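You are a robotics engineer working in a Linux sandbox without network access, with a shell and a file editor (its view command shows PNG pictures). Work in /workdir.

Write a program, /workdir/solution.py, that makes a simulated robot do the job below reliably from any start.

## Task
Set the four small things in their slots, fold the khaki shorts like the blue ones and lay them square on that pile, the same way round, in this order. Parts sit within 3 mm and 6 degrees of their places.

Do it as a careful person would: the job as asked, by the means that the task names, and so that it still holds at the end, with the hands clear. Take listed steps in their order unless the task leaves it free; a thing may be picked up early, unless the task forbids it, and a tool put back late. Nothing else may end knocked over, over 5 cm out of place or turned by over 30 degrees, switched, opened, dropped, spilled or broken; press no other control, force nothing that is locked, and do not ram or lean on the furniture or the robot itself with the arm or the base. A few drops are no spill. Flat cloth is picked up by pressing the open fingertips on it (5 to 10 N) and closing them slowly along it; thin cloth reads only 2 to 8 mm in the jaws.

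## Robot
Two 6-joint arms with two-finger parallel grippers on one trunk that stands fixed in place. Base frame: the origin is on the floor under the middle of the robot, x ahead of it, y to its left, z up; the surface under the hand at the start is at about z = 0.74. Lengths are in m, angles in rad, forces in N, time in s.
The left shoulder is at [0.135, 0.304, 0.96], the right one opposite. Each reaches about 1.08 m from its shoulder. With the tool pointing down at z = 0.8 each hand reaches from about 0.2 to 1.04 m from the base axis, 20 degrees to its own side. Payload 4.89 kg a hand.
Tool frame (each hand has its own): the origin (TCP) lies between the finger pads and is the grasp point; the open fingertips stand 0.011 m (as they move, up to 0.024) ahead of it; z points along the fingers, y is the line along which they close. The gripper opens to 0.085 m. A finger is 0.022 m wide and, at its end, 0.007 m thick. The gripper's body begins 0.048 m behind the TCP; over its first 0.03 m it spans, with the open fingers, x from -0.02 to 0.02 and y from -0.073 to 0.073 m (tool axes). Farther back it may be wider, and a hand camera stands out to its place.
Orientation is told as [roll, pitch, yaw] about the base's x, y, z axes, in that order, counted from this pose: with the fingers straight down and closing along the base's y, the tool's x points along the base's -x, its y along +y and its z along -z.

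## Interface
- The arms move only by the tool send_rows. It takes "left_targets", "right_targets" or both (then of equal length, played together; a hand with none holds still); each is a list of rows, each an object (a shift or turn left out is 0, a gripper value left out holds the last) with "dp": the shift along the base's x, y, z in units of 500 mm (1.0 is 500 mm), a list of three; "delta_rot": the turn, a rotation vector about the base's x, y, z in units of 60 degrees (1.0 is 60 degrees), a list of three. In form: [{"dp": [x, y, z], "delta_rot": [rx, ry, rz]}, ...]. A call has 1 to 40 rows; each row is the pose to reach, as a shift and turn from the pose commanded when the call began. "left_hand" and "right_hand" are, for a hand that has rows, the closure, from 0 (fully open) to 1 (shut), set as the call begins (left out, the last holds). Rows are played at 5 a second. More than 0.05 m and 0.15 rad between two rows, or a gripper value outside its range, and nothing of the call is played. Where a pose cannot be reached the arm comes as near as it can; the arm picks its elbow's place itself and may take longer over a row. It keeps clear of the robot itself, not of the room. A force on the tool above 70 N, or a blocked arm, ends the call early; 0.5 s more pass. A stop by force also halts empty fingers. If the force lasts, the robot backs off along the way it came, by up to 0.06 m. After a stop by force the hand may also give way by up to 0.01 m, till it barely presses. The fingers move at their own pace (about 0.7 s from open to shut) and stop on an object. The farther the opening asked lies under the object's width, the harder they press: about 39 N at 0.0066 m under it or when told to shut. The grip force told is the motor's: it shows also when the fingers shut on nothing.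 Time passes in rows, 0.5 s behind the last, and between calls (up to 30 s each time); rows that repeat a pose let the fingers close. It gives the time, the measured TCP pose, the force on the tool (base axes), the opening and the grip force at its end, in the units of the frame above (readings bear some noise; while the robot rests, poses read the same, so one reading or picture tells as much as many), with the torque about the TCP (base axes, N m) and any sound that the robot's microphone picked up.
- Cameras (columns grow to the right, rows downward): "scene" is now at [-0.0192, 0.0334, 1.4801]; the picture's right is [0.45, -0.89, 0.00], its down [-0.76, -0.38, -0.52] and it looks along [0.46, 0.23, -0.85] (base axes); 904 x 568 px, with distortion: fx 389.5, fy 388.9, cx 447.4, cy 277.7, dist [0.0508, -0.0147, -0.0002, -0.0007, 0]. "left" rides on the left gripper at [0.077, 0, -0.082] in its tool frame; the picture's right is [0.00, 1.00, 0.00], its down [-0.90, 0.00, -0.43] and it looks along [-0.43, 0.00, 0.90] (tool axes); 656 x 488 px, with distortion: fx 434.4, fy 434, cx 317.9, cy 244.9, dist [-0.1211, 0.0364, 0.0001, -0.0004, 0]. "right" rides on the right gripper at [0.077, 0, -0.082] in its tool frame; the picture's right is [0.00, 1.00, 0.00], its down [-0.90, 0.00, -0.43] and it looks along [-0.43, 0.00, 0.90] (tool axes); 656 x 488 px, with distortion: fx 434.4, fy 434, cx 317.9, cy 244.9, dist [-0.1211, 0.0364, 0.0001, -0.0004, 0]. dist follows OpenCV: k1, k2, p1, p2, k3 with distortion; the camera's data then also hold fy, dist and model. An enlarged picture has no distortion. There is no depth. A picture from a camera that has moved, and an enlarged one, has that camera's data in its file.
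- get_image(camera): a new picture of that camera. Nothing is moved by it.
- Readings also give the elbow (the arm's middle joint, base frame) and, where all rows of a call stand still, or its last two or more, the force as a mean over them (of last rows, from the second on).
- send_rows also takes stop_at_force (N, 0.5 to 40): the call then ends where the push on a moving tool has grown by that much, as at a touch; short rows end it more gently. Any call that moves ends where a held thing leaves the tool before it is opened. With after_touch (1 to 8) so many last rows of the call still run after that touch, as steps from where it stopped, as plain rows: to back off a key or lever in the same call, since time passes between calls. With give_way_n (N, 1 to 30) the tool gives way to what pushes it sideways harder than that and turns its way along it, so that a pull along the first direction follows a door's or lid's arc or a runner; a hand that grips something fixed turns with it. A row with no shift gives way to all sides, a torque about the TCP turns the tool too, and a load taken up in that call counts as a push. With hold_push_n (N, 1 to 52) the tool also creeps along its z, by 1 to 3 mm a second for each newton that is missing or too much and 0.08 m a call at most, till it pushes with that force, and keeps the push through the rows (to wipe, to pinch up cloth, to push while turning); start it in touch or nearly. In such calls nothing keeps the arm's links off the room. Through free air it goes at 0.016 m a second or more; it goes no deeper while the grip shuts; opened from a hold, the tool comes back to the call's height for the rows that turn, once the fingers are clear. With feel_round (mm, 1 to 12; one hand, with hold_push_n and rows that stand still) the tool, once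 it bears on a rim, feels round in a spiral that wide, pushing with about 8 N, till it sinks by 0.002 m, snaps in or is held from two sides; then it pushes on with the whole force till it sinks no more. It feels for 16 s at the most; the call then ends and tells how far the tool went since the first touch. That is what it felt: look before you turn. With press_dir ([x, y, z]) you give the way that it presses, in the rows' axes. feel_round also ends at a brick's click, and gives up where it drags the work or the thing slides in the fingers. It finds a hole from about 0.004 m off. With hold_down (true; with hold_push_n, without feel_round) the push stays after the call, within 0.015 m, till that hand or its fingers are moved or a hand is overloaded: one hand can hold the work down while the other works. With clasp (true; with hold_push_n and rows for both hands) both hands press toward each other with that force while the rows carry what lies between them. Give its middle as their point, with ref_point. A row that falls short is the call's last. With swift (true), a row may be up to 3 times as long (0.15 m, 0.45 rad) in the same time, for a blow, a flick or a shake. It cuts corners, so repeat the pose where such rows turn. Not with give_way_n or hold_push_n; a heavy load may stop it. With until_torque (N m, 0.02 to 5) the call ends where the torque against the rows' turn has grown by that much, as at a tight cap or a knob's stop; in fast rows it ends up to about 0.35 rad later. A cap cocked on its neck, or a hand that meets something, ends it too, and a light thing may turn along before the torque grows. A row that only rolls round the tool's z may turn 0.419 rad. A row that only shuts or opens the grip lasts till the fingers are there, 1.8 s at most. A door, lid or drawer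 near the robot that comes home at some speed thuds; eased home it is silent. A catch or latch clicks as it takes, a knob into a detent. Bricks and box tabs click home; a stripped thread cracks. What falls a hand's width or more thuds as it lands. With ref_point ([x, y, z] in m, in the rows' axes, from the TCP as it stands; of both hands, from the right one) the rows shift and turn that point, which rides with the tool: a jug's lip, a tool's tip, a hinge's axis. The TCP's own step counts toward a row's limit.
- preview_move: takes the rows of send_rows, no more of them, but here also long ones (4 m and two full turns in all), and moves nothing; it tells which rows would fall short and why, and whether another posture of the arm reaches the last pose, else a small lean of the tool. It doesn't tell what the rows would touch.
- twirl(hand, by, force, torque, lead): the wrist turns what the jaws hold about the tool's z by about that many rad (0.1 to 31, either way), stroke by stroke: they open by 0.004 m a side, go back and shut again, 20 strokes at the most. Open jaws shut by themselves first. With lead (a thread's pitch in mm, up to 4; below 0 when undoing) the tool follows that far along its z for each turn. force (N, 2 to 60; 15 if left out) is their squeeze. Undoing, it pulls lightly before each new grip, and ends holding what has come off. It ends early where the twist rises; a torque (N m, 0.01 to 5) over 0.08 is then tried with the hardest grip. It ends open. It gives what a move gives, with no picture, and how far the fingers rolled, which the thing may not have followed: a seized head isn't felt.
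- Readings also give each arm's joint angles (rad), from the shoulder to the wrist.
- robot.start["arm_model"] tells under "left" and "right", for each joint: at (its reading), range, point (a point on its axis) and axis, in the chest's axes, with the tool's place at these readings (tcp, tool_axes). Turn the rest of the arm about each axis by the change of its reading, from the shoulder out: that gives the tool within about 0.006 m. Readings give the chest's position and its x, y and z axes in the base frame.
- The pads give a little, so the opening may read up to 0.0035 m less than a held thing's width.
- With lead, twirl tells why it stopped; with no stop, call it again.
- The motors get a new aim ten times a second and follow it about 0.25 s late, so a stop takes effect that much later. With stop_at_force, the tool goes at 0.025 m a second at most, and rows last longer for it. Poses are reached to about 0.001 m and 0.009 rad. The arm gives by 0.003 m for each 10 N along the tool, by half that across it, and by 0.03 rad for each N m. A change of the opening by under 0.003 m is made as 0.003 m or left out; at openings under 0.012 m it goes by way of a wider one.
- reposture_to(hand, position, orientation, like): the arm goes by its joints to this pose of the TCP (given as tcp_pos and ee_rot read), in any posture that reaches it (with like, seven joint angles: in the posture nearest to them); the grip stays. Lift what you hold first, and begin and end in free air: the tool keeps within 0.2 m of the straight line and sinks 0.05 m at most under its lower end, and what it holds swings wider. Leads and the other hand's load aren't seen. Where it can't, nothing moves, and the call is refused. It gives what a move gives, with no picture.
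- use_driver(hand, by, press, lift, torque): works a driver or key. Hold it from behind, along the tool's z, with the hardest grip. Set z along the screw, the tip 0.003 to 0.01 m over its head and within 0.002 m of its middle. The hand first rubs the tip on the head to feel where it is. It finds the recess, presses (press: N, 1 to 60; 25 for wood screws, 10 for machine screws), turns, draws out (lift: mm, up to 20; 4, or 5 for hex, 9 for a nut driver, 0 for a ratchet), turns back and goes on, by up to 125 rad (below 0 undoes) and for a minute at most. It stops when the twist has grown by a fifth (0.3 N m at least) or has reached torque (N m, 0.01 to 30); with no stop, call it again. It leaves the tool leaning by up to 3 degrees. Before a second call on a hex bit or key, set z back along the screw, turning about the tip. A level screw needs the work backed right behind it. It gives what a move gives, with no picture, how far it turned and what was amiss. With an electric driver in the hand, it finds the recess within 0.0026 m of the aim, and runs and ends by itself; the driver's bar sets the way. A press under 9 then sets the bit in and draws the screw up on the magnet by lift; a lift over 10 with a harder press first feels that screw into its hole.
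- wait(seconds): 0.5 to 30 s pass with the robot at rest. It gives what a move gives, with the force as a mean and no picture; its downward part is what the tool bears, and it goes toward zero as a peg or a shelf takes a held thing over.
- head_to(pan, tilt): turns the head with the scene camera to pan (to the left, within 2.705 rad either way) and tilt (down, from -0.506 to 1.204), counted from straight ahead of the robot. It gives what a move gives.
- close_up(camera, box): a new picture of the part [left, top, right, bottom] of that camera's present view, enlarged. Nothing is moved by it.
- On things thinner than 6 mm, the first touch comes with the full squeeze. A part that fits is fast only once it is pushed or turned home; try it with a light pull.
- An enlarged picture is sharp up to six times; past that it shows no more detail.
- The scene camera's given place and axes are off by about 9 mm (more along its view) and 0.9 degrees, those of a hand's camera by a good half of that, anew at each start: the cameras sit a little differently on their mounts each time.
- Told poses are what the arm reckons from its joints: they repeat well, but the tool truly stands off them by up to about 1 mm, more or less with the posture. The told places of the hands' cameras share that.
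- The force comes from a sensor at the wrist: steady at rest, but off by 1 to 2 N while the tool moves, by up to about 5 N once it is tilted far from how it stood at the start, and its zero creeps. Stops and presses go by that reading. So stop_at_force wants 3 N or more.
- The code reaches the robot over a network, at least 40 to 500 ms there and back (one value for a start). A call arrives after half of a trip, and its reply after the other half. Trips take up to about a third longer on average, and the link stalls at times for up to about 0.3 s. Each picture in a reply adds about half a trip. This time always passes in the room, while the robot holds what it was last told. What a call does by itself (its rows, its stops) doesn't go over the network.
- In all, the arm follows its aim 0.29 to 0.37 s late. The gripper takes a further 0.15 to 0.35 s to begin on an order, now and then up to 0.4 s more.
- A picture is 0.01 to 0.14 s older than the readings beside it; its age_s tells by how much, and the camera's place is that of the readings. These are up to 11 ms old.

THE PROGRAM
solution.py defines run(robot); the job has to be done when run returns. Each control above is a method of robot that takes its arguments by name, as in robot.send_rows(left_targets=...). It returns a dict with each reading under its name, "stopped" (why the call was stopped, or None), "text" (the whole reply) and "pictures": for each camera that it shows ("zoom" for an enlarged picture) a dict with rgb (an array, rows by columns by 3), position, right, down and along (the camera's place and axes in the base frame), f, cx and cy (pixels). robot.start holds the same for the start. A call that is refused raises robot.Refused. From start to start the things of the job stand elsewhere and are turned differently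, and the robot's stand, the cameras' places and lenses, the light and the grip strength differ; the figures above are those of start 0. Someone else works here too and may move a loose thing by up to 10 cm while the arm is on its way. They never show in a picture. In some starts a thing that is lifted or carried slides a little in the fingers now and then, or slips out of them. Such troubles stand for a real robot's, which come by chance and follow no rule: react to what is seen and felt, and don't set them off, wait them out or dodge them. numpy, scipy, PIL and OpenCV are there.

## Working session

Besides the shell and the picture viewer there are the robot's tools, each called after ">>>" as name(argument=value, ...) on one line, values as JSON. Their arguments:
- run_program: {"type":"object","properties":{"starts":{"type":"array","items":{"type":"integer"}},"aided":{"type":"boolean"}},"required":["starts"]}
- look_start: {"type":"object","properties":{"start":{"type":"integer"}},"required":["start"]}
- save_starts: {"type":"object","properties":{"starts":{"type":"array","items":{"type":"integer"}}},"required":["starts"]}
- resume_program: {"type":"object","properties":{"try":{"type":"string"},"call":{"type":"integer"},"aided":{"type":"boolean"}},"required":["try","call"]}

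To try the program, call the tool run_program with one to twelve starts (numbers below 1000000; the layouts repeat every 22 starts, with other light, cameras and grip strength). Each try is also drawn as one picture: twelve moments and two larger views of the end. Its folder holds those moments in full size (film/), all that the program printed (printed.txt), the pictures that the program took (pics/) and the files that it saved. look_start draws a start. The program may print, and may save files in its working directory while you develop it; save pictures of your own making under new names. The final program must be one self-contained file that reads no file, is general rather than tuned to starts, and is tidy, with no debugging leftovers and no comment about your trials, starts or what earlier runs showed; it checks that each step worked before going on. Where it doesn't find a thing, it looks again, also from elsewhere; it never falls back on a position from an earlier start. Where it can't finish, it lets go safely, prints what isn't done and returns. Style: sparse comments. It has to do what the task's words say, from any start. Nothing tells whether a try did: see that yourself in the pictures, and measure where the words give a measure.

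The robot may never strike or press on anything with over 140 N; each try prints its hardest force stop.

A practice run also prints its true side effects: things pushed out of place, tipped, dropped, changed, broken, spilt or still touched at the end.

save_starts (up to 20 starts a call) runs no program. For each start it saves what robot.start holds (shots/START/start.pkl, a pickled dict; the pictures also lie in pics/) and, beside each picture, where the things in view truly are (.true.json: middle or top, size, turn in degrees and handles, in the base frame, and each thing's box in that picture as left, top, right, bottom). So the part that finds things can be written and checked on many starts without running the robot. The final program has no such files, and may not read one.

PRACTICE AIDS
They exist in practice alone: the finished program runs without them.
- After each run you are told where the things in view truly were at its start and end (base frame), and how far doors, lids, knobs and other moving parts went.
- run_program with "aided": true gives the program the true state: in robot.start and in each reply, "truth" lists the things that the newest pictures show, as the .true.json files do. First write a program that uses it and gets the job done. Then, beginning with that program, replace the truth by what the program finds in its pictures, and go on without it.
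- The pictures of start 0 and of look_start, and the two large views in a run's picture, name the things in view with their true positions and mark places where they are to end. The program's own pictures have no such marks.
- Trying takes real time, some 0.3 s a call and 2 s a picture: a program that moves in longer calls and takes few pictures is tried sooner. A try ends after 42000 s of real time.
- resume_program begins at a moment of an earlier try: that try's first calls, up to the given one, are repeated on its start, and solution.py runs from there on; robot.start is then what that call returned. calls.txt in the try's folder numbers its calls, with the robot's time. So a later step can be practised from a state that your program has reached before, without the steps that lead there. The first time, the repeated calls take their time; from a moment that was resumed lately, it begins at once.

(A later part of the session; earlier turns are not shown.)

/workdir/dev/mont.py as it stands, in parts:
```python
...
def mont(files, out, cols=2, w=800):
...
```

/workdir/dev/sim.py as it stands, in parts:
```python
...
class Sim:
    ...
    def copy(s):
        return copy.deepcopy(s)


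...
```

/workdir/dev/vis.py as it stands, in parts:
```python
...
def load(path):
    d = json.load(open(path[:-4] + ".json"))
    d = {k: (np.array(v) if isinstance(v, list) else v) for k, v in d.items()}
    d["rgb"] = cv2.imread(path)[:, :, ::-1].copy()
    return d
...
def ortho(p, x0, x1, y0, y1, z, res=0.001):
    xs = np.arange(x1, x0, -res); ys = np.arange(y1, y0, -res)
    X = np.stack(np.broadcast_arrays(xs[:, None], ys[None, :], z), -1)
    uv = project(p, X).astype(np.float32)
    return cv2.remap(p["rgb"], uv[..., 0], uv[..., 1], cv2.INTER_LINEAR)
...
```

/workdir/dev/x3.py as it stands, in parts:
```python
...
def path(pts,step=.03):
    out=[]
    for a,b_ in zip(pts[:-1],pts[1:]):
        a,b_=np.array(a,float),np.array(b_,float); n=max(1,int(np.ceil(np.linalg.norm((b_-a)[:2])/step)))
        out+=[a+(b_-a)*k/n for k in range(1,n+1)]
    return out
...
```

```bash
cd /workdir; cut -c1-260 runs/009_start66/log.txt | sed -e "s/'corners.*'own_corners/own/" ; ls runs/009_start66/pics | wc -l
```

```text
pile {'name': 'folded work shorts', 'centre': [0.44, 0.884, 0.764], 'size': [0.317, 0.278, 0.016], 'yaw': -86.0, 'tilt': 0, 'foot_top_z': [0.756, 0.772]}
   cloth ('left',) {'centre': [0.359, 0.504, 0.775], own': [[0.407, 0.49, 0.741], [0.4, 0.611, 0.741], [0.291, 0.62, 0.744], [0.267, 
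[12.4|248] shut | L [0.359, 0.484, 0.826] [0.2, 0.7, 1.3] 0.0072 R [0.54, -0.22, 1.12] [-2.5, -1.8, 2.6] 0.0851 
[17.1|463] hang1 | L [0.58, 0.001, 1.521] [0.5, -0.2, -1.6] 0.0072 R [0.54, -0.22, 1.12] [-2.7, -1.8, 2.4] 0.0851 
   cloth ('scene',) {'centre': [0.591, -0.016, 1.373], own': [[0.478, -0.012, 1.168], [0.715, -0.038, 1.341], [0.66, -0.035, 1.333
   cloth ('right', 'scene') {'centre': [0.593, -0.028, 1.372], own': [[0.489, -0.028, 1.164], [0.708, -0.047, 1.338], [0.657, -0.0
   cloth ('right',) {'centre': [0.594, -0.027, 1.372], own': [[0.495, -0.021, 1.162], [0.708, -0.048, 1.338], [0.658, -0.041, 1.3
[25.2|735] took 0 | L [0.58, 0.001, 1.521] [-0.3, 0.0, -1.3] 0.0072 R [0.494, -0.023, 1.188] [-2.7, -1.9, 1.8] 0.0019 
[29.2|886] swapped | L [0.58, 0.038, 1.397] [0.4, 0.1, -0.4] 0.0068 R [0.58, -0.037, 1.695] [-2.6, -3.1, 1.2] 0.0019 
[34.1|1042] released | L [0.54, 0.222, 1.061] [-0.1, 0.9, 1.5] 0.0851 R [0.58, -0.037, 1.694] [-2.5, -1.7, 0.1] 0.0019 
   cloth ('scene',) {'centre': [0.595, -0.012, 1.292], own': [[0.611, -0.011, 1.691], [0.542, 0.02, 1.015], [0.608, -0.08, 1.04
   cloth ('left', 'scene') {'centre': [0.594, -0.014, 1.292], own': [[0.611, -0.011, 1.691], [0.533, 0.003, 1.015], [0.617, -0.07
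   cloth ('left',) {'centre': [0.597, -0.011, 1.292], own': [[0.611, -0.011, 1.692], [0.54, 0.011, 1.015], [0.62, -0.073, 1.041], 
[44.5|1316] took 1 | L [0.539, 0.005, 1.04] [-0.1, 0.8, 1.9] 0.0015 R [0.58, -0.037, 1.695] [-2.1, -1.8, 0.2] 0.0019 
[48.3|1413] spread 0.6576558783669257 | L [0.52, 0.46, 1.3] [0.0, -2.0, -1.0] 0.0015 R [0.52, -0.16, 1.3] [-1.5, 1.5, 0.2] 0.0015 
   cloth ('scene',) {'centre': [0.534, 0.151, 1.058], own': [[0.558, -0.168, 1.265], [0.555, 0.461, 1.263], [0.504, 0.308, 0.834]
[54.4|1557] lay start | L [0.36, 0.729, 1.21] [0.6, -2.0, -0.9] 0.0015 R [0.359, 0.11, 1.209] [-0.9, 1.3, -0.6] 0.0015 
   cloth ('scene',) {'centre': [0.368, 0.421, 0.964], own': [[0.393, 0.103, 1.168], [0.39, 0.732, 1.169], [0.335, 0.582, 0.743], [0.
[59.7|1687] laid | L [0.83, 0.699, 0.82] [0.4, -0.6, 0.6] 0.0015 R [0.83, 0.14, 0.82] [-1.3, -0.2, 1.6] 0.0015 
[65.3|1766] clear | L [0.614, 0.419, 1.134] [-0.6, 0.7, 0.5] 0.0851 R [0.45, -0.05, 1.049] [-0.3, -2.4, 1.7] 0.0851 
   cloth ('scene', 'left') {'centre': [0.743, 0.425, 0.749], own': [[0.861, 0.126, 0.773], [0.859, 0.722, 0.78], [0.525, 0.615, 0.74
waistband 0.3640054944640259 0.005494450203216499
[71.9|1816] touch left | L [0.561, 0.595, 0.766] [-0.3, 0.2, 2.6] 0.0403 R [0.45, -0.05, 1.05] [-0.3, -1.7, 1.9] 0.0851 stopped in row 1 (left hand): the force on the tool changed by as much
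[76.0|1938] pinch left | L [0.561, 0.596, 0.767] [1.8, 0.6, 7.4] 0.0068 R [0.45, -0.05, 1.05] [-0.3, -2.0, 1.9] 0.0851 
[80.8|2059] folded | L [0.561, 0.283, 0.779] [1.3, 0.3, 0.0] 0.0065 R [0.45, -0.05, 1.05] [-0.8, -2.0, 1.7] 0.0851 
   cloth ('left', 'scene') {'centre': [0.72, 0.362, 0.75], own': [[0.86, 0.128, 0.772], [0.681, 0.577, 0.779], [0.528, 0.291, 0.767
doubled: W offsets [[0.145, 0.001], [0.182, -0.004]]
[93.9|2208] touch right | L [0.609, 0.564, 1.051] [-0.4, 0.2, 0.5] 0.0851 R [0.538, 0.309, 0.766] [-1.7, 0.1, 2.5] 0.0483 stopped in row 1 (right hand): the force on the tool changed by as muc
[98.4|2365] pinch right | L [0.609, 0.564, 1.051] [-0.3, 0.5, 0.7] 0.0851 R [0.538, 0.31, 0.771] [-1.2, -1.2, 8.0] 0.0068 
[101.0|2450] lifted a | L [0.609, 0.564, 1.051] [-0.2, 0.3, 0.8] 0.0851 R [0.538, 0.309, 0.816] [-0.2, 0.0, -0.2] 0.0053 
   cloth ('right', 'left') {'centre': [0.711, 0.356, 0.756], own': [[0.854, 0.129, 0.772], [0.678, 0.572, 0.779], [0.541, 0.291, 0
   cloth ('left',) {'centre': [0.711, 0.356, 0.75], own': [[0.855, 0.129, 0.772], [0.678, 0.573, 0.779], [0.54, 0.287, 0.788], [0.
[108.7|2693] touch left | L [0.529, 0.404, 0.798] [-0.6, 0.4, 4.6] 0.0483 R [0.538, 0.303, 0.772] [-0.4, 0.7, -0.4] 0.0053 stopped in row 1 (left hand): the force on the tool changed by as much
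[111.8|2794] pinch left | L [0.529, 0.404, 0.797] [-2.5, 0.4, 7.3] 0.0 R [0.538, 0.303, 0.77] [1.5, 2.2, 2.9] 0.0053 
[116.3|2927] hang | L [0.628, 0.385, 1.267] [-0.2, 0.4, 0.1] 0.0 R [0.628, 0.242, 1.256] [-0.4, -1.2, -1.6] 0.0053 
   cloth ('scene',) {'centre': [0.646, 0.259, 1.016], own': [[0.621, 0.208, 0.746], [0.618, 0.326, 0.807], [0.631, 0.221, 1.263], [0.
[122.9|3246] over site | L [0.909, 0.18, 1.247] [-0.1, 0.2, 0.5] 0.0 R [0.81, 0.082, 1.25] [-1.5, -0.3, -0.2] 0.0053 
   cloth ('scene',) {'centre': [0.842, 0.095, 1.012], own': [[0.789, 0.096, 0.742], [0.889, 0.155, 0.802], [0.799, 0.063, 1.25], [0
[127.6|3404] legs | L [0.619, 0.47, 0.997] [0.0, 0.4, 0.7] 0.0 R [0.52, 0.371, 1.0] [1.6, -1.8, -0.9] 0.0053 
   cloth ('scene',) {'centre': [0.612, 0.294, 0.821], own': [[0.714, 0.182, 0.741], [0.807, 0.227, 0.742], [0.513, 0.353, 1.006], 
[132.2|3554] waist | L [0.867, 0.222, 0.782] [-0.1, 0.2, 0.4] 0.0 R [0.768, 0.124, 0.787] [-1.4, 0.5, 3.0] 0.0053 
[139.2|3668] pack [0.71  0.405] -0.785 | L [0.662, 0.216, 1.05] [0.2, 0.3, 0.0] 0.0851 R [0.3, -0.749, 1.101] [-0.8, -0.2, 0.4] 0.0851 
   cloth ('scene', 'left') {'centre': [0.696, 0.206, 0.761], own': [[0.719, 0.179, 0.741], [0.809, 0.221, 0.741], [0.789, 0.077, 0.
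K [0.657 0.334] nominal [0.71  0.405]
[145.1|3684] touch left | L [0.709, 0.385, 0.765] [-0.6, -0.5, 2.7] 0.0604 R [0.3, -0.749, 1.101] [0.0, -0.4, 0.1] 0.0851 stopped in row 1 (left hand): the force on the tool changed by as much
[148.2|3693] pinch left | L [0.708, 0.384, 0.764] [-3.1, -0.2, 9.7] 0.0 R [0.3, -0.749, 1.101] [-0.1, -0.4, 0.1] 0.0851 
[154.4|3712] drag | L [0.62, 0.703, 0.868] [-0.1, 0.4, 1.4] 0.0 R [0.3, -0.749, 1.101] [0.2, -0.7, 0.4] 0.0851 
   cloth ('left', 'scene') {'centre': [0.696, 0.206, 0.761], own': [[0.719, 0.179, 0.741], [0.809, 0.221, 0.741], [0.789, 0.077, 0.
[157.9|3726] drag | L [0.497, 0.895, 0.866] [-0.4, -0.5, 1.4] 0.0 R [0.3, -0.749, 1.101] [-0.2, 0.1, 0.0] 0.0851 
   cloth ('left', 'scene') {'centre': [0.696, 0.206, 0.761], own': [[0.719, 0.179, 0.741], [0.809, 0.221, 0.741], [0.789, 0.077, 0.
[161.3|3737] drag | L [0.312, 1.009, 0.809] [-0.2, 0.2, 0.9] 0.0 R [0.3, -0.749, 1.101] [-0.3, -0.6, 0.2] 0.0851 
   cloth ('left', 'scene') {'centre': [0.696, 0.206, 0.761], own': [[0.719, 0.179, 0.741], [0.809, 0.221, 0.741], [0.789, 0.077, 0.
[167.6|3755] end | L [0.443, 0.889, 1.052] [-0.6, 0.6, 0.7] 0.0851 R [0.3, -0.749, 1.102] [0.6, 0.0, 0.1] 0.0851 
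   cloth ('scene', 'left') {'centre': [0.696, 0.206, 0.761], own': [[0.719, 0.179, 0.741], [0.809, 0.221, 0.741], [0.789, 0.077, 0.
90
```

View /workdir/runs/009_start66/film.png

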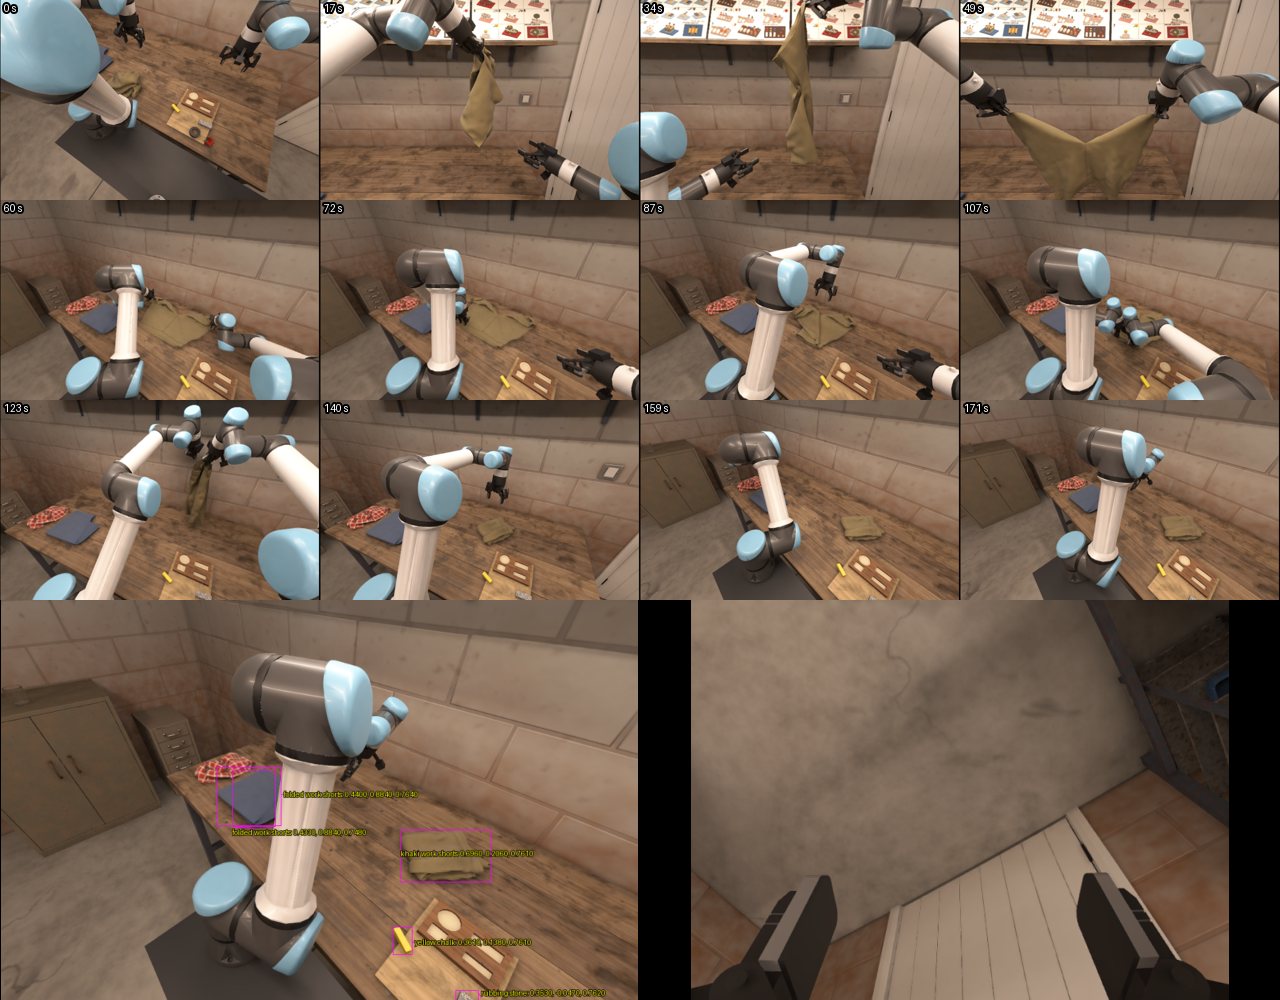

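```bash
cd /workdir; ls runs/009_start66/pics | grep png | tr '\n' ' '; for s in 88 110 132 6 17 14 9 7 5 12 15; do echo "== $s"; grep -v "^   cloth\|^pile" runs/009_start$s/log.txt | python3 -c "
import sys,re
for l in sys.stdin:
    m=re.match(r'\[([\d.]+)\|\d+\] (.*?) \| L (\[.*?\]) (\[.*?\]) (\S+) R (\[.*?\]) (\[.*?\]) (\S+)(.*)',l)
    if not m: print('  ',l.strip()[:70],end=';'); continue
    t,w,lp,lf,lw,rp,rf,rw,st=m.groups()
    z=lambda p:p.split(',')[2].strip(' ]')
    if w.startswith(('touch','pinch')):
        L='left' in w; print(f' {w[0]}{w[6]} z{z(lp if L else rp)} w{float(lw if L else rw)*1e3:.1f}',end=';')
    elif w.split()[0] in ('took','lifted','hang','folded','waist','drag','laid'): print(f' {w}@{float(t):.0f} {float(lw)*1e3:.1f}/{float(rw)*1e3:.1f}{\"!\" if \"left the\" in st else \"\"}',end=';')
print()
"; done
```

```text
000_left.png 000_right.png 000_scene.png 003_left.png 006_left.png 011_scene.png 013_right.png 014_scene.png 015_right.png 022_scene.png 024_left.png 025_scene.png 026_left.png 031_scene.png 035_scene.png 041_scene.png 042_left.png 047_left.png 049_left.png 052_left.png 056_left.png 057_scene.png 063_right.png 065_right.png 068_right.png 069_left.png 071_left.png 076_left.png 078_left.png 081_scene.png 085_scene.png 087_scene.png 092_scene.png 093_left.png 097_left.png 100_left.png 103_left.png 104_scene.png 106_left.png 107_scene.png 109_left.png 110_scene.png 113_scene.png 114_left.png 116_left.png == 88
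 took 0@22 6.6/2.1; took 1@35 0.0/2.1; took 1@45 2.8/2.1; laid@59 2.8/2.1;   waistband 0.3711940193483726 -0.032333740769092664; tl z0.766 w39.9; pl z0.767 w9.1; folded@76 9.1/85.1;   doubled: W offsets [[0.123, 0.002], [0.177, -0.001]]; tr z0.768 w48.3; pr z0.77 w8.4; lifted b@91 85.1/8.0;   doubled: W offsets [[0.117, 0.008], [0.177, 0.005]]; tr z0.765 w48.3; pr z0.771 w4.9; lifted a@109 85.1/4.9; tl z0.837 w48.3; pl z0.836 w0.0; hang@121 0.0/4.9; waist@135 0.0/3.8;   K [0.664 0.336] nominal [0.71  0.405]; tl z0.759 w59.8; pl z0.764 w0.0; drag@153 0.0/85.1; drag@156 0.0/85.1; drag@158 0.0/85.1;
== 110
 took 0@26 7.0/2.9; took 1@39 0.0/3.2; took 1@48 1.9/3.2; laid@62 1.9/2.9;   waistband 0.367484693558793 0.08992078903525275; tl z0.766 w40.0; pl z0.767 w7.0; folded@83 4.8/85.1;   doubled: W offsets [[0.146, 0.005], [0.182, -0.001]]; tr z0.768 w48.3; pr z0.77 w3.5; lifted g@102 85.1/3.2;   doubled: W offsets [[0.141, 0.007], [0.166, 0.003]]; tr z0.766 w48.3; pr z0.773 w8.0; lifted a@118 85.1/6.7; tl z0.776 w48.3; pl z0.771 w1.9; hang@131 1.9/6.7; waist@145 1.9/6.7;   K [0.691 0.38 ] nominal [0.71  0.405]; tl z0.767 w60.5; pl z0.772 w6.1; drag@167 4.8/85.1; drag@169 4.8/85.1; drag@171 4.8/85.1;
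== 132
 took 0@25 7.1/2.5; took 1@40 1.5/2.5; laid@54 1.5/2.5;   waistband 0.3657758876689386 0.09858051363880282; tl z0.765 w39.7; pl z0.766 w8.1; folded@73 5.3/85.3;   doubled: W offsets [[0.124, 0.007], [0.18, 0.0]]; tr z0.765 w48.0; pr z0.769 w10.5; lifted a@88 85.3/10.5;   doubled: W offsets [[0.133, 0.004], [0.174, 0.004]]; tr z0.769 w48.4; pr z0.772 w6.8; lifted b@105 85.3/5.9;   doubled: W offsets [[0.133, -0.004], [0.168, 0.004]]; tr z0.766 w48.4; pr z0.77 w8.1; lifted g@122 85.3/6.8; tl z0.766 w48.4; pl z0.768 w1.9; hang@134 1.9/5.9; waist@148 1.9/3.7;   K [ 0.549 -0.016] nominal [ 0.5   -0.105]; tl z0.768 w60.1; pl z0.768 w5.3; drag@177 4.3/85.3; drag@180 4.3/85.3;
== 6
 took 0@28 4.4/2.2; took 2@45 4.1/2.2; took 0@62 4.1/2.2; took 1@83 3.0/2.2; laid@98 3.0/2.2;   waistband 0.36501232855891325 -0.008218993007807455; tl z0.767 w40.0; pl z0.768 w7.8; folded@120 7.8/85.1;   doubled: W offsets [[0.136, -0.01], [0.179, -0.008]]; tr z0.772 w48.5; pr z0.768 w4.4; lifted g@139 85.1/4.1;   doubled: W offsets [[0.125, 0.003], [0.169, 0.007]]; tr z0.771 w48.5; pr z0.77 w1.9; lifted a@160 85.1/1.9;   doubled: W offsets [[0.129, -0.005], [0.172, 0.005]]; tr z0.774 w48.1; pr z0.77 w3.0; lifted b@185 85.1/3.0; tl z0.766 w48.5; pl z0.77 w9.6; hang@202 9.2/3.0; waist@218 3.0/3.0;   K [0.849 0.474] nominal [0.81  0.455]; tl z0.766 w59.9; pl z0.769 w3.7; drag@240 3.7/85.1; drag@244 3.7/85.1; drag@247 3.7/85.1;
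== 17
 took 0@30 3.5/2.4; took 2@48 0.0/2.4; took 2@58 2.9/2.4; took 0@77 2.9/2.4; took 1@96 1.5/2.4; laid@113 1.5/2.4;   waistband 0.37206585438602136 -0.018814983795886534; tl z0.765 w40.5; pl z0.767 w6.8; folded@136 5.9/85.1;   doubled: W offsets [[0.158, 0.016], [0.179, -0.004]]; tr z0.77 w48.4; pr z0.77 w2.9; lifted a@158 85.1/2.9; tl z0.766 w48.4; pl z0.771 w3.3; hang@179 2.4/2.9; waist@197 2.0/2.4;   K [ 0.511 -0.048] nominal [ 0.5   -0.055]; tl z0.771 w60.1; pl z0.772 w9.2; drag@235 8.4/84.7; drag@240 7.9/84.7;
== 14
 took 0@21 7.5/2.0; took 1@35 0.0/2.0; took 1@43 2.5/2.0; laid@57 2.5/2.0;   waistband 0.36719613287724034 -0.03268590251416948; tl z0.767 w40.8; pl z0.768 w8.5; folded@75 8.0/85.3;   doubled: W offsets [[0.146, 0.007], [0.18, 0.001]]; tr z0.774 w48.5; pr z0.77 w1.5; lifted a@90 85.3/1.5;   doubled: W offsets [[0.158, 0.009], [0.177, 0.001]]; tr z0.776 w48.5; pr z0.767 w2.7; lifted g@108 85.3/2.5;   doubled: W offsets [[0.155, 0.007], [0.183, -0.007]]; tr z0.776 w48.0; pr z0.771 w2.5; lifted b@124 85.3/2.0; tl z0.766 w48.5; pl z0.769 w8.8; hang@138 8.5/2.0; waist@152 8.0/2.0;   K [0.496 0.093] nominal [0.5   0.095]; tl z0.766 w60.5; pl z0.768 w3.2; drag@182 2.7/85.3; drag@185 2.7/85.3;
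== 9
 took 0@27 2.4/6.4; took 1@43 2.4/0.0; took 1@49 2.4/0.0; took 1@57 2.4/0.0; took 1@62 2.4/0.0;   Traceback (most recent call last):;   File "solution.py", line 253, in run;   main(robot);   ~~~~^^^^^^^;   File "solution.py", line 276, in main;   held = take(b, B);   File "solution.py", line 53, in take;   raise RuntimeError("no tip");   RuntimeError: no tip;   ;
== 7
 took 0@23 6.8/2.4; took 1@39 1.2/2.4; laid@54 1.2/2.4;   waistband 0.3643144246389374 0.11277907309712515; tl z0.765 w40.4; pl z0.767 w5.6; folded@74 5.2/85.2;   doubled: W offsets [[0.129, 0.001], [0.179, -0.002]]; tr z0.766 w48.4; pr z0.769 w11.2; lifted a@93 85.2/10.8;   doubled: W offsets [[0.133, -0.001], [0.174, 0.002]]; tr z0.767 w48.4; pr z0.771 w6.4; lifted g@112 85.2/6.0;   doubled: W offsets [[0.12, 0.011], [0.159, 0.015]]; tr z0.768 w48.0; pr z0.773 w9.6; lifted b@133 85.2/8.4; tl z0.802 w48.0; pl z0.802 w0.0; hang@148 0.0/8.0; waist@163 0.0/7.2;   K [0.779 0.443] nominal [0.76  0.455]; tl z0.764 w60.4; pl z0.77 w6.8; drag@185 6.0/85.2; drag@189 6.0/85.2; drag@192 5.2/85.2;
== 5
 took 0@26 6.5/2.4; took 1@42 1.7/2.4; laid@55 1.7/2.4;   waistband 0.36900542001439496 0.0054200011265226; tl z0.766 w40.1; pl z0.767 w4.8; folded@73 4.4/85.3;   doubled: W offsets [[0.143, 0.001], [0.181, -0.003]]; tr z0.777 w48.3; pr z0.77 w0.0; lifted a@88 85.3/0.0;   doubled: W offsets [[0.153, 0.001], [0.182, -0.003]]; tr z0.775 w47.9; pr z0.768 w1.7; lifted g@106 85.3/1.7;   doubled: W offsets [[0.146, 0.012], [0.182, 0.002]]; tr z0.781 w48.3; pr z0.771 w1.7; lifted b@124 85.3/1.7; tl z0.766 w47.9; pl z0.768 w9.9; hang@138 9.5/1.7; waist@152 9.5/1.7;   K [0.644 0.006] nominal [ 0.585 -0.055]; tl z0.766 w59.8; pl z0.768 w4.1; drag@182 4.1/84.7; drag@185 4.1/84.7;
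== 12
 took 0@32 2.3/4.8; took 1@50 2.3/2.3; laid@66 2.3/2.3;   waistband 0.37039033464711246 0.25938500104440076; tl z0.766 w40.0; pl z0.768 w6.8; folded@88 4.8/85.2;   doubled: W offsets [[0.172, 0.01], [0.095, 0.017]]; tr z0.77 w49.7; pr z0.767 w0.0; lifted g@107 85.2/0.0;   doubled: W offsets [[0.167, -0.001], [0.103, 0.002]]; tr z0.768 w49.1; pr z0.767 w2.3; lifted a@132 85.2/2.0;   doubled: W offsets [[0.171, -0.001], [0.102, -0.0]]; tr z0.779 w48.4; pr z0.768 w1.6; lifted b@155 85.2/1.6; tl z0.766 w48.4; pl z0.768 w10.4; hang@173 10.0/1.6; waist@192 4.0/1.6;   K [ 0.687 -0.059] nominal [ 0.685 -0.055]; tl z0.766 w60.5; pl z0.772 w8.5; drag@226 7.5/84.8; drag@230 7.5/84.8;
== 15
 took 0@25 2.8/4.4; took 1@42 2.8/2.4; laid@55 2.8/2.4;   waistband 0.3573149870912218 0.041992107221369555; tl z0.767 w39.6; pl z0.768 w7.6; folded@73 6.8/85.2;   doubled: W offsets [[0.169, 0.008], [0.104, 0.009]]; tr z0.809 w48.4; pr z0.799 w0.0; lifted a@89 85.2/0.0;   doubled: W offsets [[0.17, -0.002], [0.105, 0.002]]; tr z0.777 w49.2; pr z0.768 w0.0; lifted g@105 85.2/0.0;   doubled: W offsets [[0.17, 0.003], [0.107, 0.003]]; tr z0.803 w48.0; pr z0.794 w0.0; lifted b@122 85.2/0.0; tl z0.766 w48.0; pl z0.77 w7.2; hang@136 5.6/0.0; waist@151 4.4/0.0;   K [0.718 0.001] nominal [ 0.685 -0.055]; tl z0.771 w60.4; pl z0.776 w6.0; drag@181 5.2/85.2; drag@184 4.8/85.2;
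```

```bash
cd /workdir; cat runs/009_start66/pics/042_left.json | head -c 900; echo; ls runs/009_start66 runs/009_start66/film; sed -n 38,48p runs/009_start66/calls.txt | cut -c1-200; cat dev/vis.py dev/mont.py
```

```text
{"position": [0.5805, 0.4201, 1.2393], "right": [-0.0036, 1.0, 0.0035], "down": [1.0, 0.0036, 0.0041], "along": [0.0041, 0.0035, -1.0], "f": 434.4, "cx": 317.9, "cy": 244.9, "fy": 434.0, "dist": [-0.1211, 0.0364, 0.0001, -0.0004, 0], "model": "radial", "age_s": 0.108}
runs/009_start66:
calls.txt
film
film.png
log.txt
pics
printed.txt
solution.py

runs/009_start66/film:
00_0s.png
01_17s.png
02_34s.png
03_49s.png
04_60s.png
05_72s.png
06_87s.png
07_107s.png
08_123s.png
09_140s.png
10_159s.png
11_171s.png
38 72.3 s get_image
39 76.0 s send_rows
40 76.4 s get_image
41 80.8 s send_rows
42 81.1 s get_image
43 84.3 s send_rows
44 86.3 s send_rows
45 86.7 s get_image
46 87.2 s get_image
47 89.0 s send_rows
48 90.8 s send_rows
import json, numpy as np, cv2
def load(path):
    d = json.load(open(path[:-4] + ".json"))
    d = {k: (np.array(v) if isinstance(v, list) else v) for k, v in d.items()}
    d["rgb"] = cv2.imread(path)[:, :, ::-1].copy()
    return d
def project(p, X):
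    X = np.asarray(X, float) - p["position"]
    z = X @ p["along"]; z = np.where(z < 1e-3, 1e-3, z)
    x, y = X @ p["right"] / z, X @ p["down"] / z
    d = p.get("dist")
    if d is not None:
        r2 = np.minimum(x * x + y * y, 2.5)
        k = 1 + d[0] * r2 + d[1] * r2 ** 2 + d[4] * r2 ** 3
        x, y = x * k + 2 * d[2] * x * y + d[3] * (r2 + 2 * x * x), y * k + d[2] * (r2 + 2 * y * y) + 2 * d[3] * x * y
    return np.stack([p["f"] * x + p["cx"], p.get("fy", p["f"]) * y + p["cy"]], -1)
def ortho(p, x0, x1, y0, y1, z, res=0.001):
    xs = np.arange(x1, x0, -res); ys = np.arange(y1, y0, -res)
    X = np.stack(np.broadcast_arrays(xs[:, None], ys[None, :], z), -1)
    uv = project(p, X).astype(np.float32)
    return cv2.remap(p["rgb"], uv[..., 0], uv[..., 1], cv2.INTER_LINEAR)
def grid(im, x1, y1, res, step=0.05):
    im = im.copy()
    for k in range(int(im.shape[0] * res / step) + 1):
        r = int(round(k * step / res)); cv2.line(im, (0, r), (8, r), (0, 255, 0)); cv2.putText(im, f"{x1 - k * step:.2f}", (10, r + 4), 0, 0.4, (0, 255, 0))
    for k in range(int(im.shape[1] * res / step) + 1):
        c = int(round(k * step / res)); cv2.line(im, (c, 0), (c, 8), (0, 255, 0)); cv2.putText(im, f"{y1 - k * step:.2f}", (c - 14, 20), 0, 0.4, (0, 255, 0))
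    return im
import sys, cv2, numpy as np, os
def mont(files, out, cols=2, w=800):
    ims = []
    for f in files:
        im = cv2.imread(f) if isinstance(f, str) else f
        im = cv2.resize(im, (w, int(im.shape[0] * w / im.shape[1])), interpolation=cv2.INTER_AREA)
        if isinstance(f, str):
            cv2.putText(im, "/".join(f.split("/")[-3::2])[:-4], (5, 18), 0, 0.55, (0, 255, 0), 1, cv2.LINE_AA)
        ims.append(im)
    rows = []
    for i in range(0, len(ims), cols):
        r = ims[i:i + cols]
        H = max(x.shape[0] for x in r)
        r = [np.pad(x, ((0, H - x.shape[0]), (0, 0), (0, 0))) for x in r]
        r += [np.zeros_like(r[0])] * (cols - len(r))
        rows.append(np.hstack(r))
    cv2.imwrite(out, np.vstack(rows))
if __name__ == "__main__":
    mont(sys.argv[3:], "/workdir/pics/m.png", int(sys.argv[1]), int(sys.argv[2]))
```

```bash
cd /workdir; cat > dev/rp.py <<'E'
"""Pictures of a run by the log's phases: rp.py RUN COLS WIDTH 'phase:cam:k,...' starts..."""
import glob, re, sys, os, cv2, numpy as np
from mont import mont
def pics(run, s):
    d = f"/workdir/runs/{run}_start{s}"
    T = [float(l.split()[1]) for l in open(d + "/calls.txt") if "get_image" in l or "close_up" in l]
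    F = [f for f in sorted(glob.glob(d + "/pics/*.png")) if not os.path.basename(f).startswith("000")]
    return list(zip(T, F))
def after(run, s, phase, cam, k=0, nth=0):
    L = [float(m.group(1)) for l in open(f"/workdir/runs/{run}_start{s}/log.txt") for m in [re.match(r"\[([\d.]+)\|\d+\] (.*?) \|", l)] if m and m.group(2).startswith(phase)]
    if not L: return None
    t = L[nth]
    F = [f for tt, f in pics(run, s) if tt >= t - 0.06 and f.endswith(cam + ".png")]
    return F[k] if k < len(F) else None
if __name__ == "__main__":
    run, cols, w, spec = sys.argv[1:5]; out = []
    for s in sys.argv[5:]:
        for q in spec.split(","):
            q = q.split(":"); f = after(run, s, q[0].replace("_", " "), q[1], *map(int, q[2:]))
            out.append(f or np.zeros((488, 656, 3), np.uint8))
    mont(out, "/workdir/pics/m.png", int(cols), int(w))
E
cd dev; python3 rp.py 009 4 400 clear:left 66 88 110 132 6 17 14 7 5 12 15
```

```text
(no output)
```

View /workdir/pics/m.png

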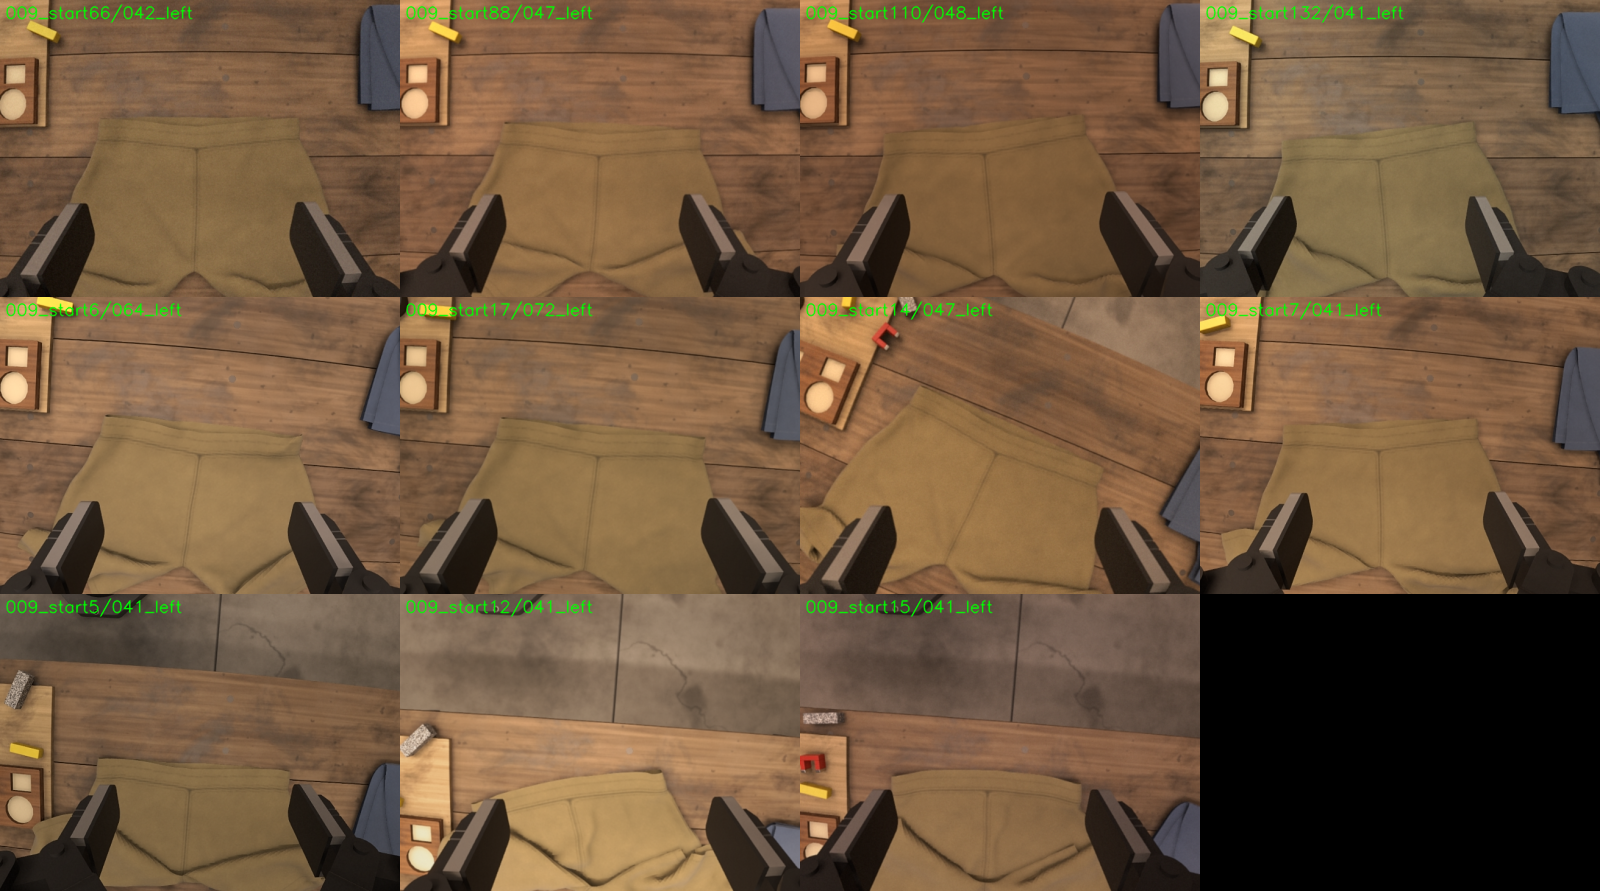

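```bash
cd /workdir/dev; python3 rp.py 009 4 400 folded:left:1 66 88 110 132 6 17 14 7 5 12 15; cp ../pics/m.png ../pics/a.png; python3 - <<'E'
from rp import *
from vis import *
ims=[]
B={66:(.395,.03),88:(.395,.03),110:(.395,.03),132:(.395,.03),6:(.495,.08),17:(.495,.08),14:(.495,.23),7:(.445,.08),5:(.745,.08),12:(.845,.08),15:(.845,.08)}
for s in (66,88,110,6,17,5):
    for ph,k in (("clear",0),("folded",0)):
        f=after("009",s,ph,"scene",k); p=load(f); bx,by=B[s]
        im=ortho(p,bx-.1,bx+.65,by,by+.8,.745,.002)[...,::-1].copy(); cv2.putText(im,f"{s} {ph}",(5,15),0,.5,(0,255,0)); ims.append(im)
mont(ims,"/workdir/pics/m.png",4,400)
E
```

```text
(no output)
```

View /workdir/pics/a.png

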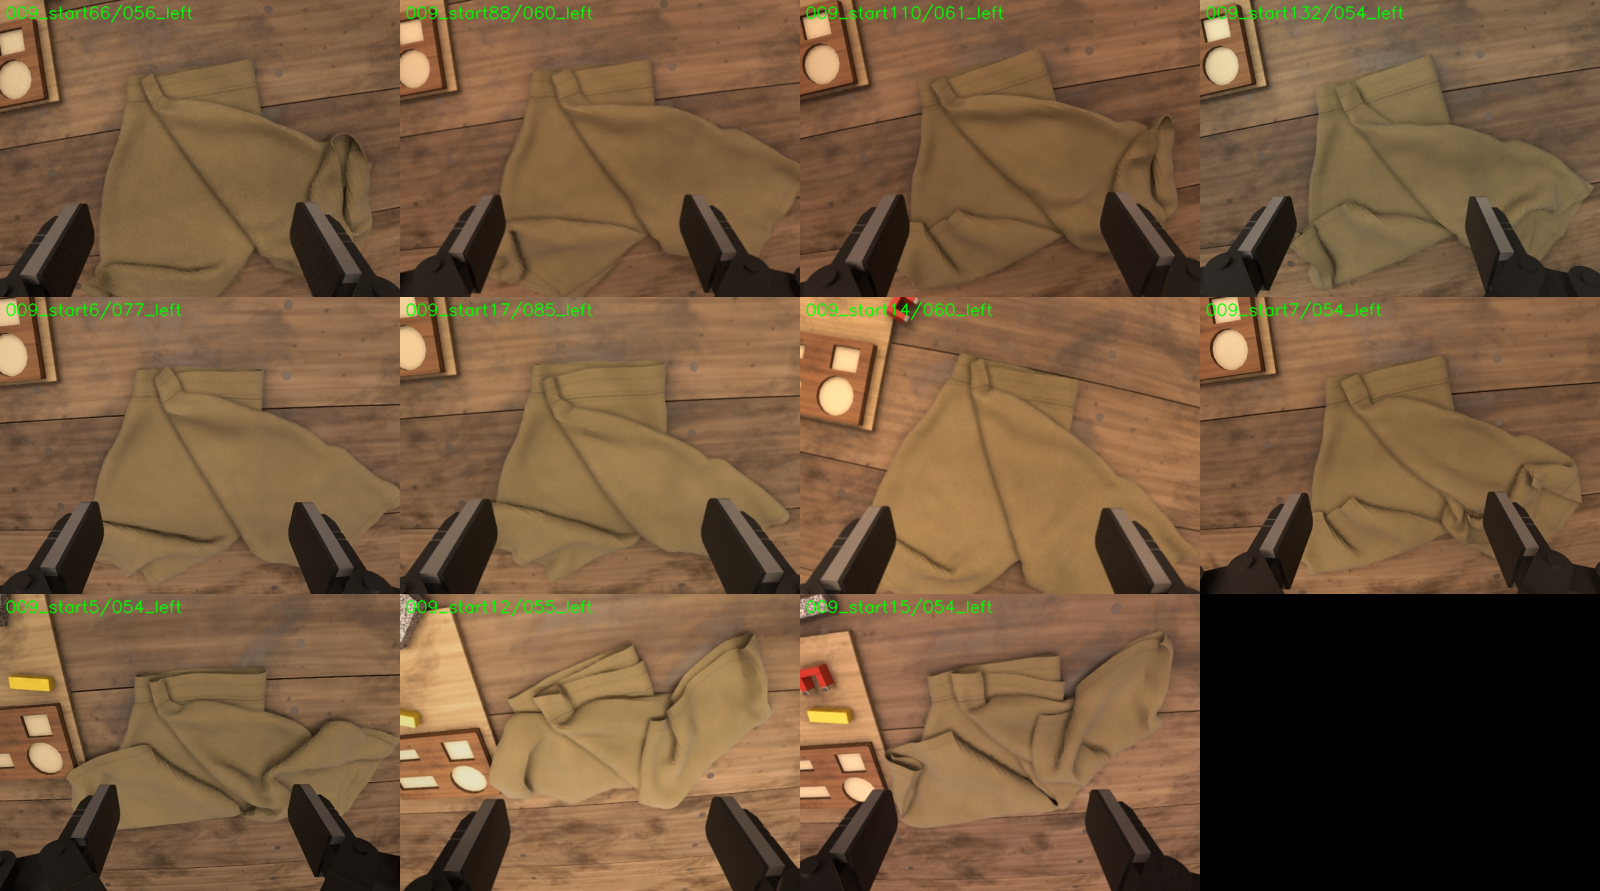

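View /workdir/pics/m.png

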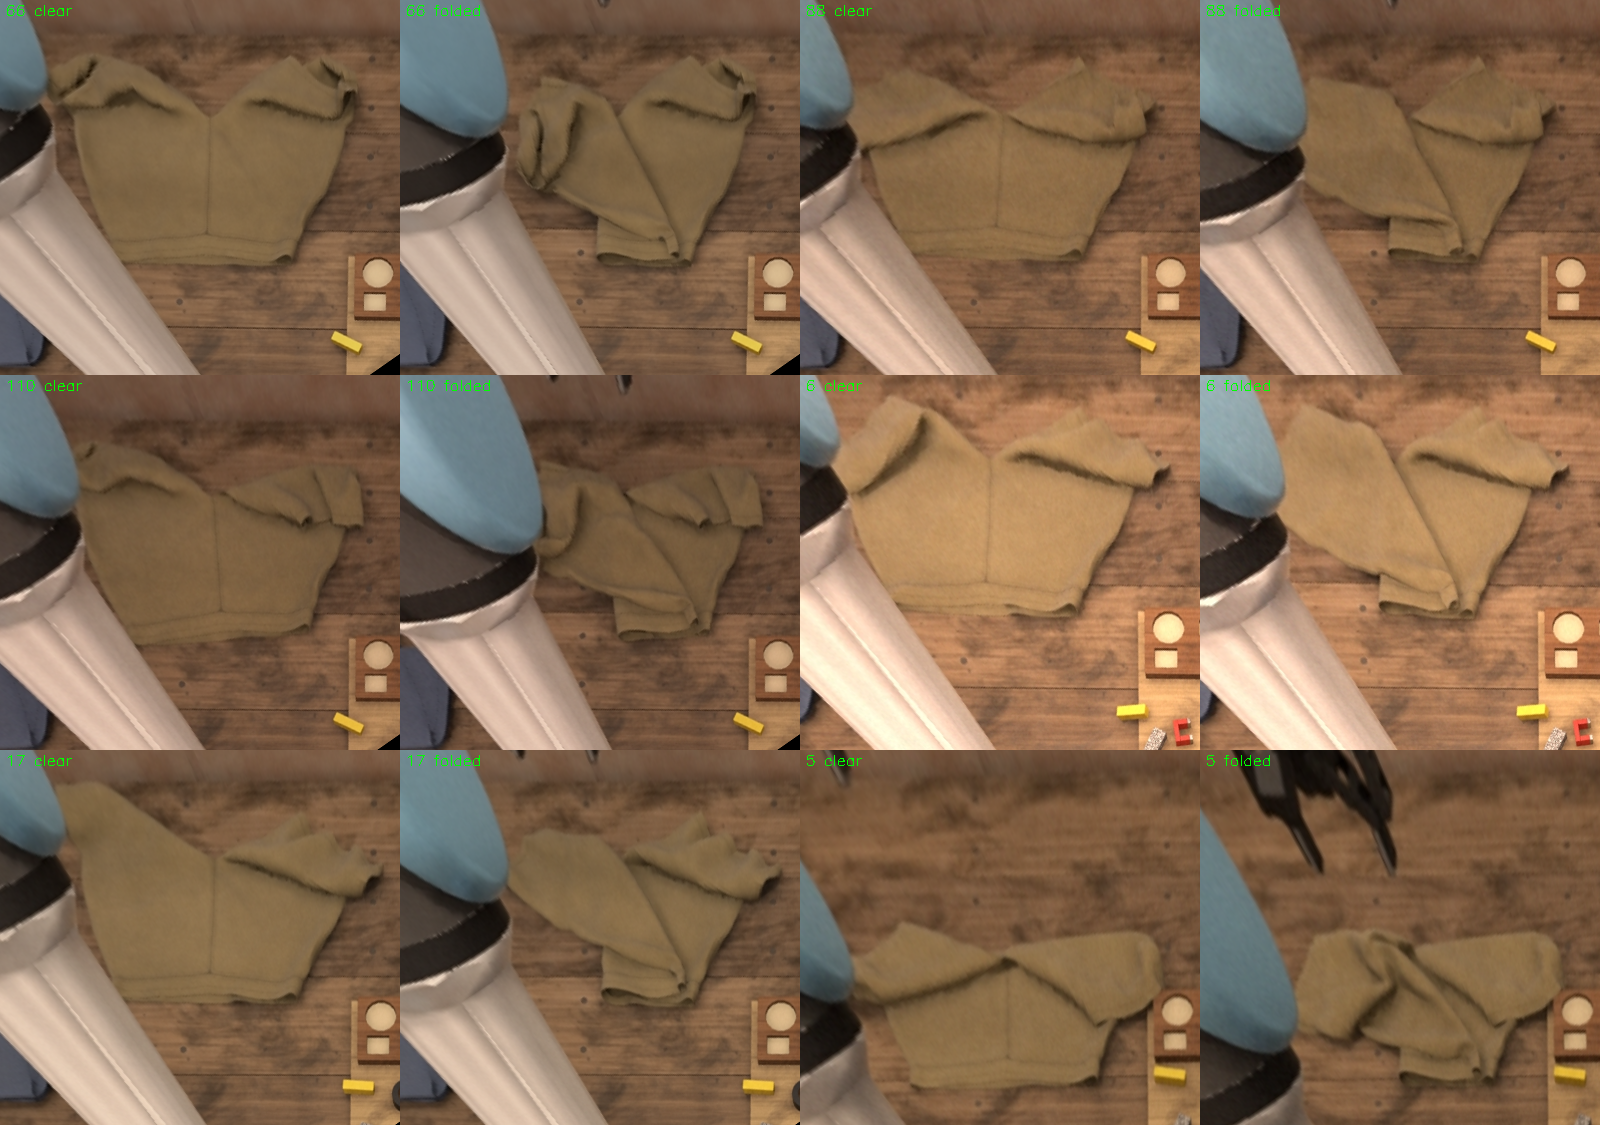

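```bash
cd /workdir/dev; python3 rp.py 009 4 400 pack:left 66 88 110 132 6 17 14 7 5 12 15; cp ../pics/m.png ../pics/a.png;  python3 rp.py 009 4 400 end:left 110 132 6 17 14 7 5 12 15
```

```text
(no output)
```

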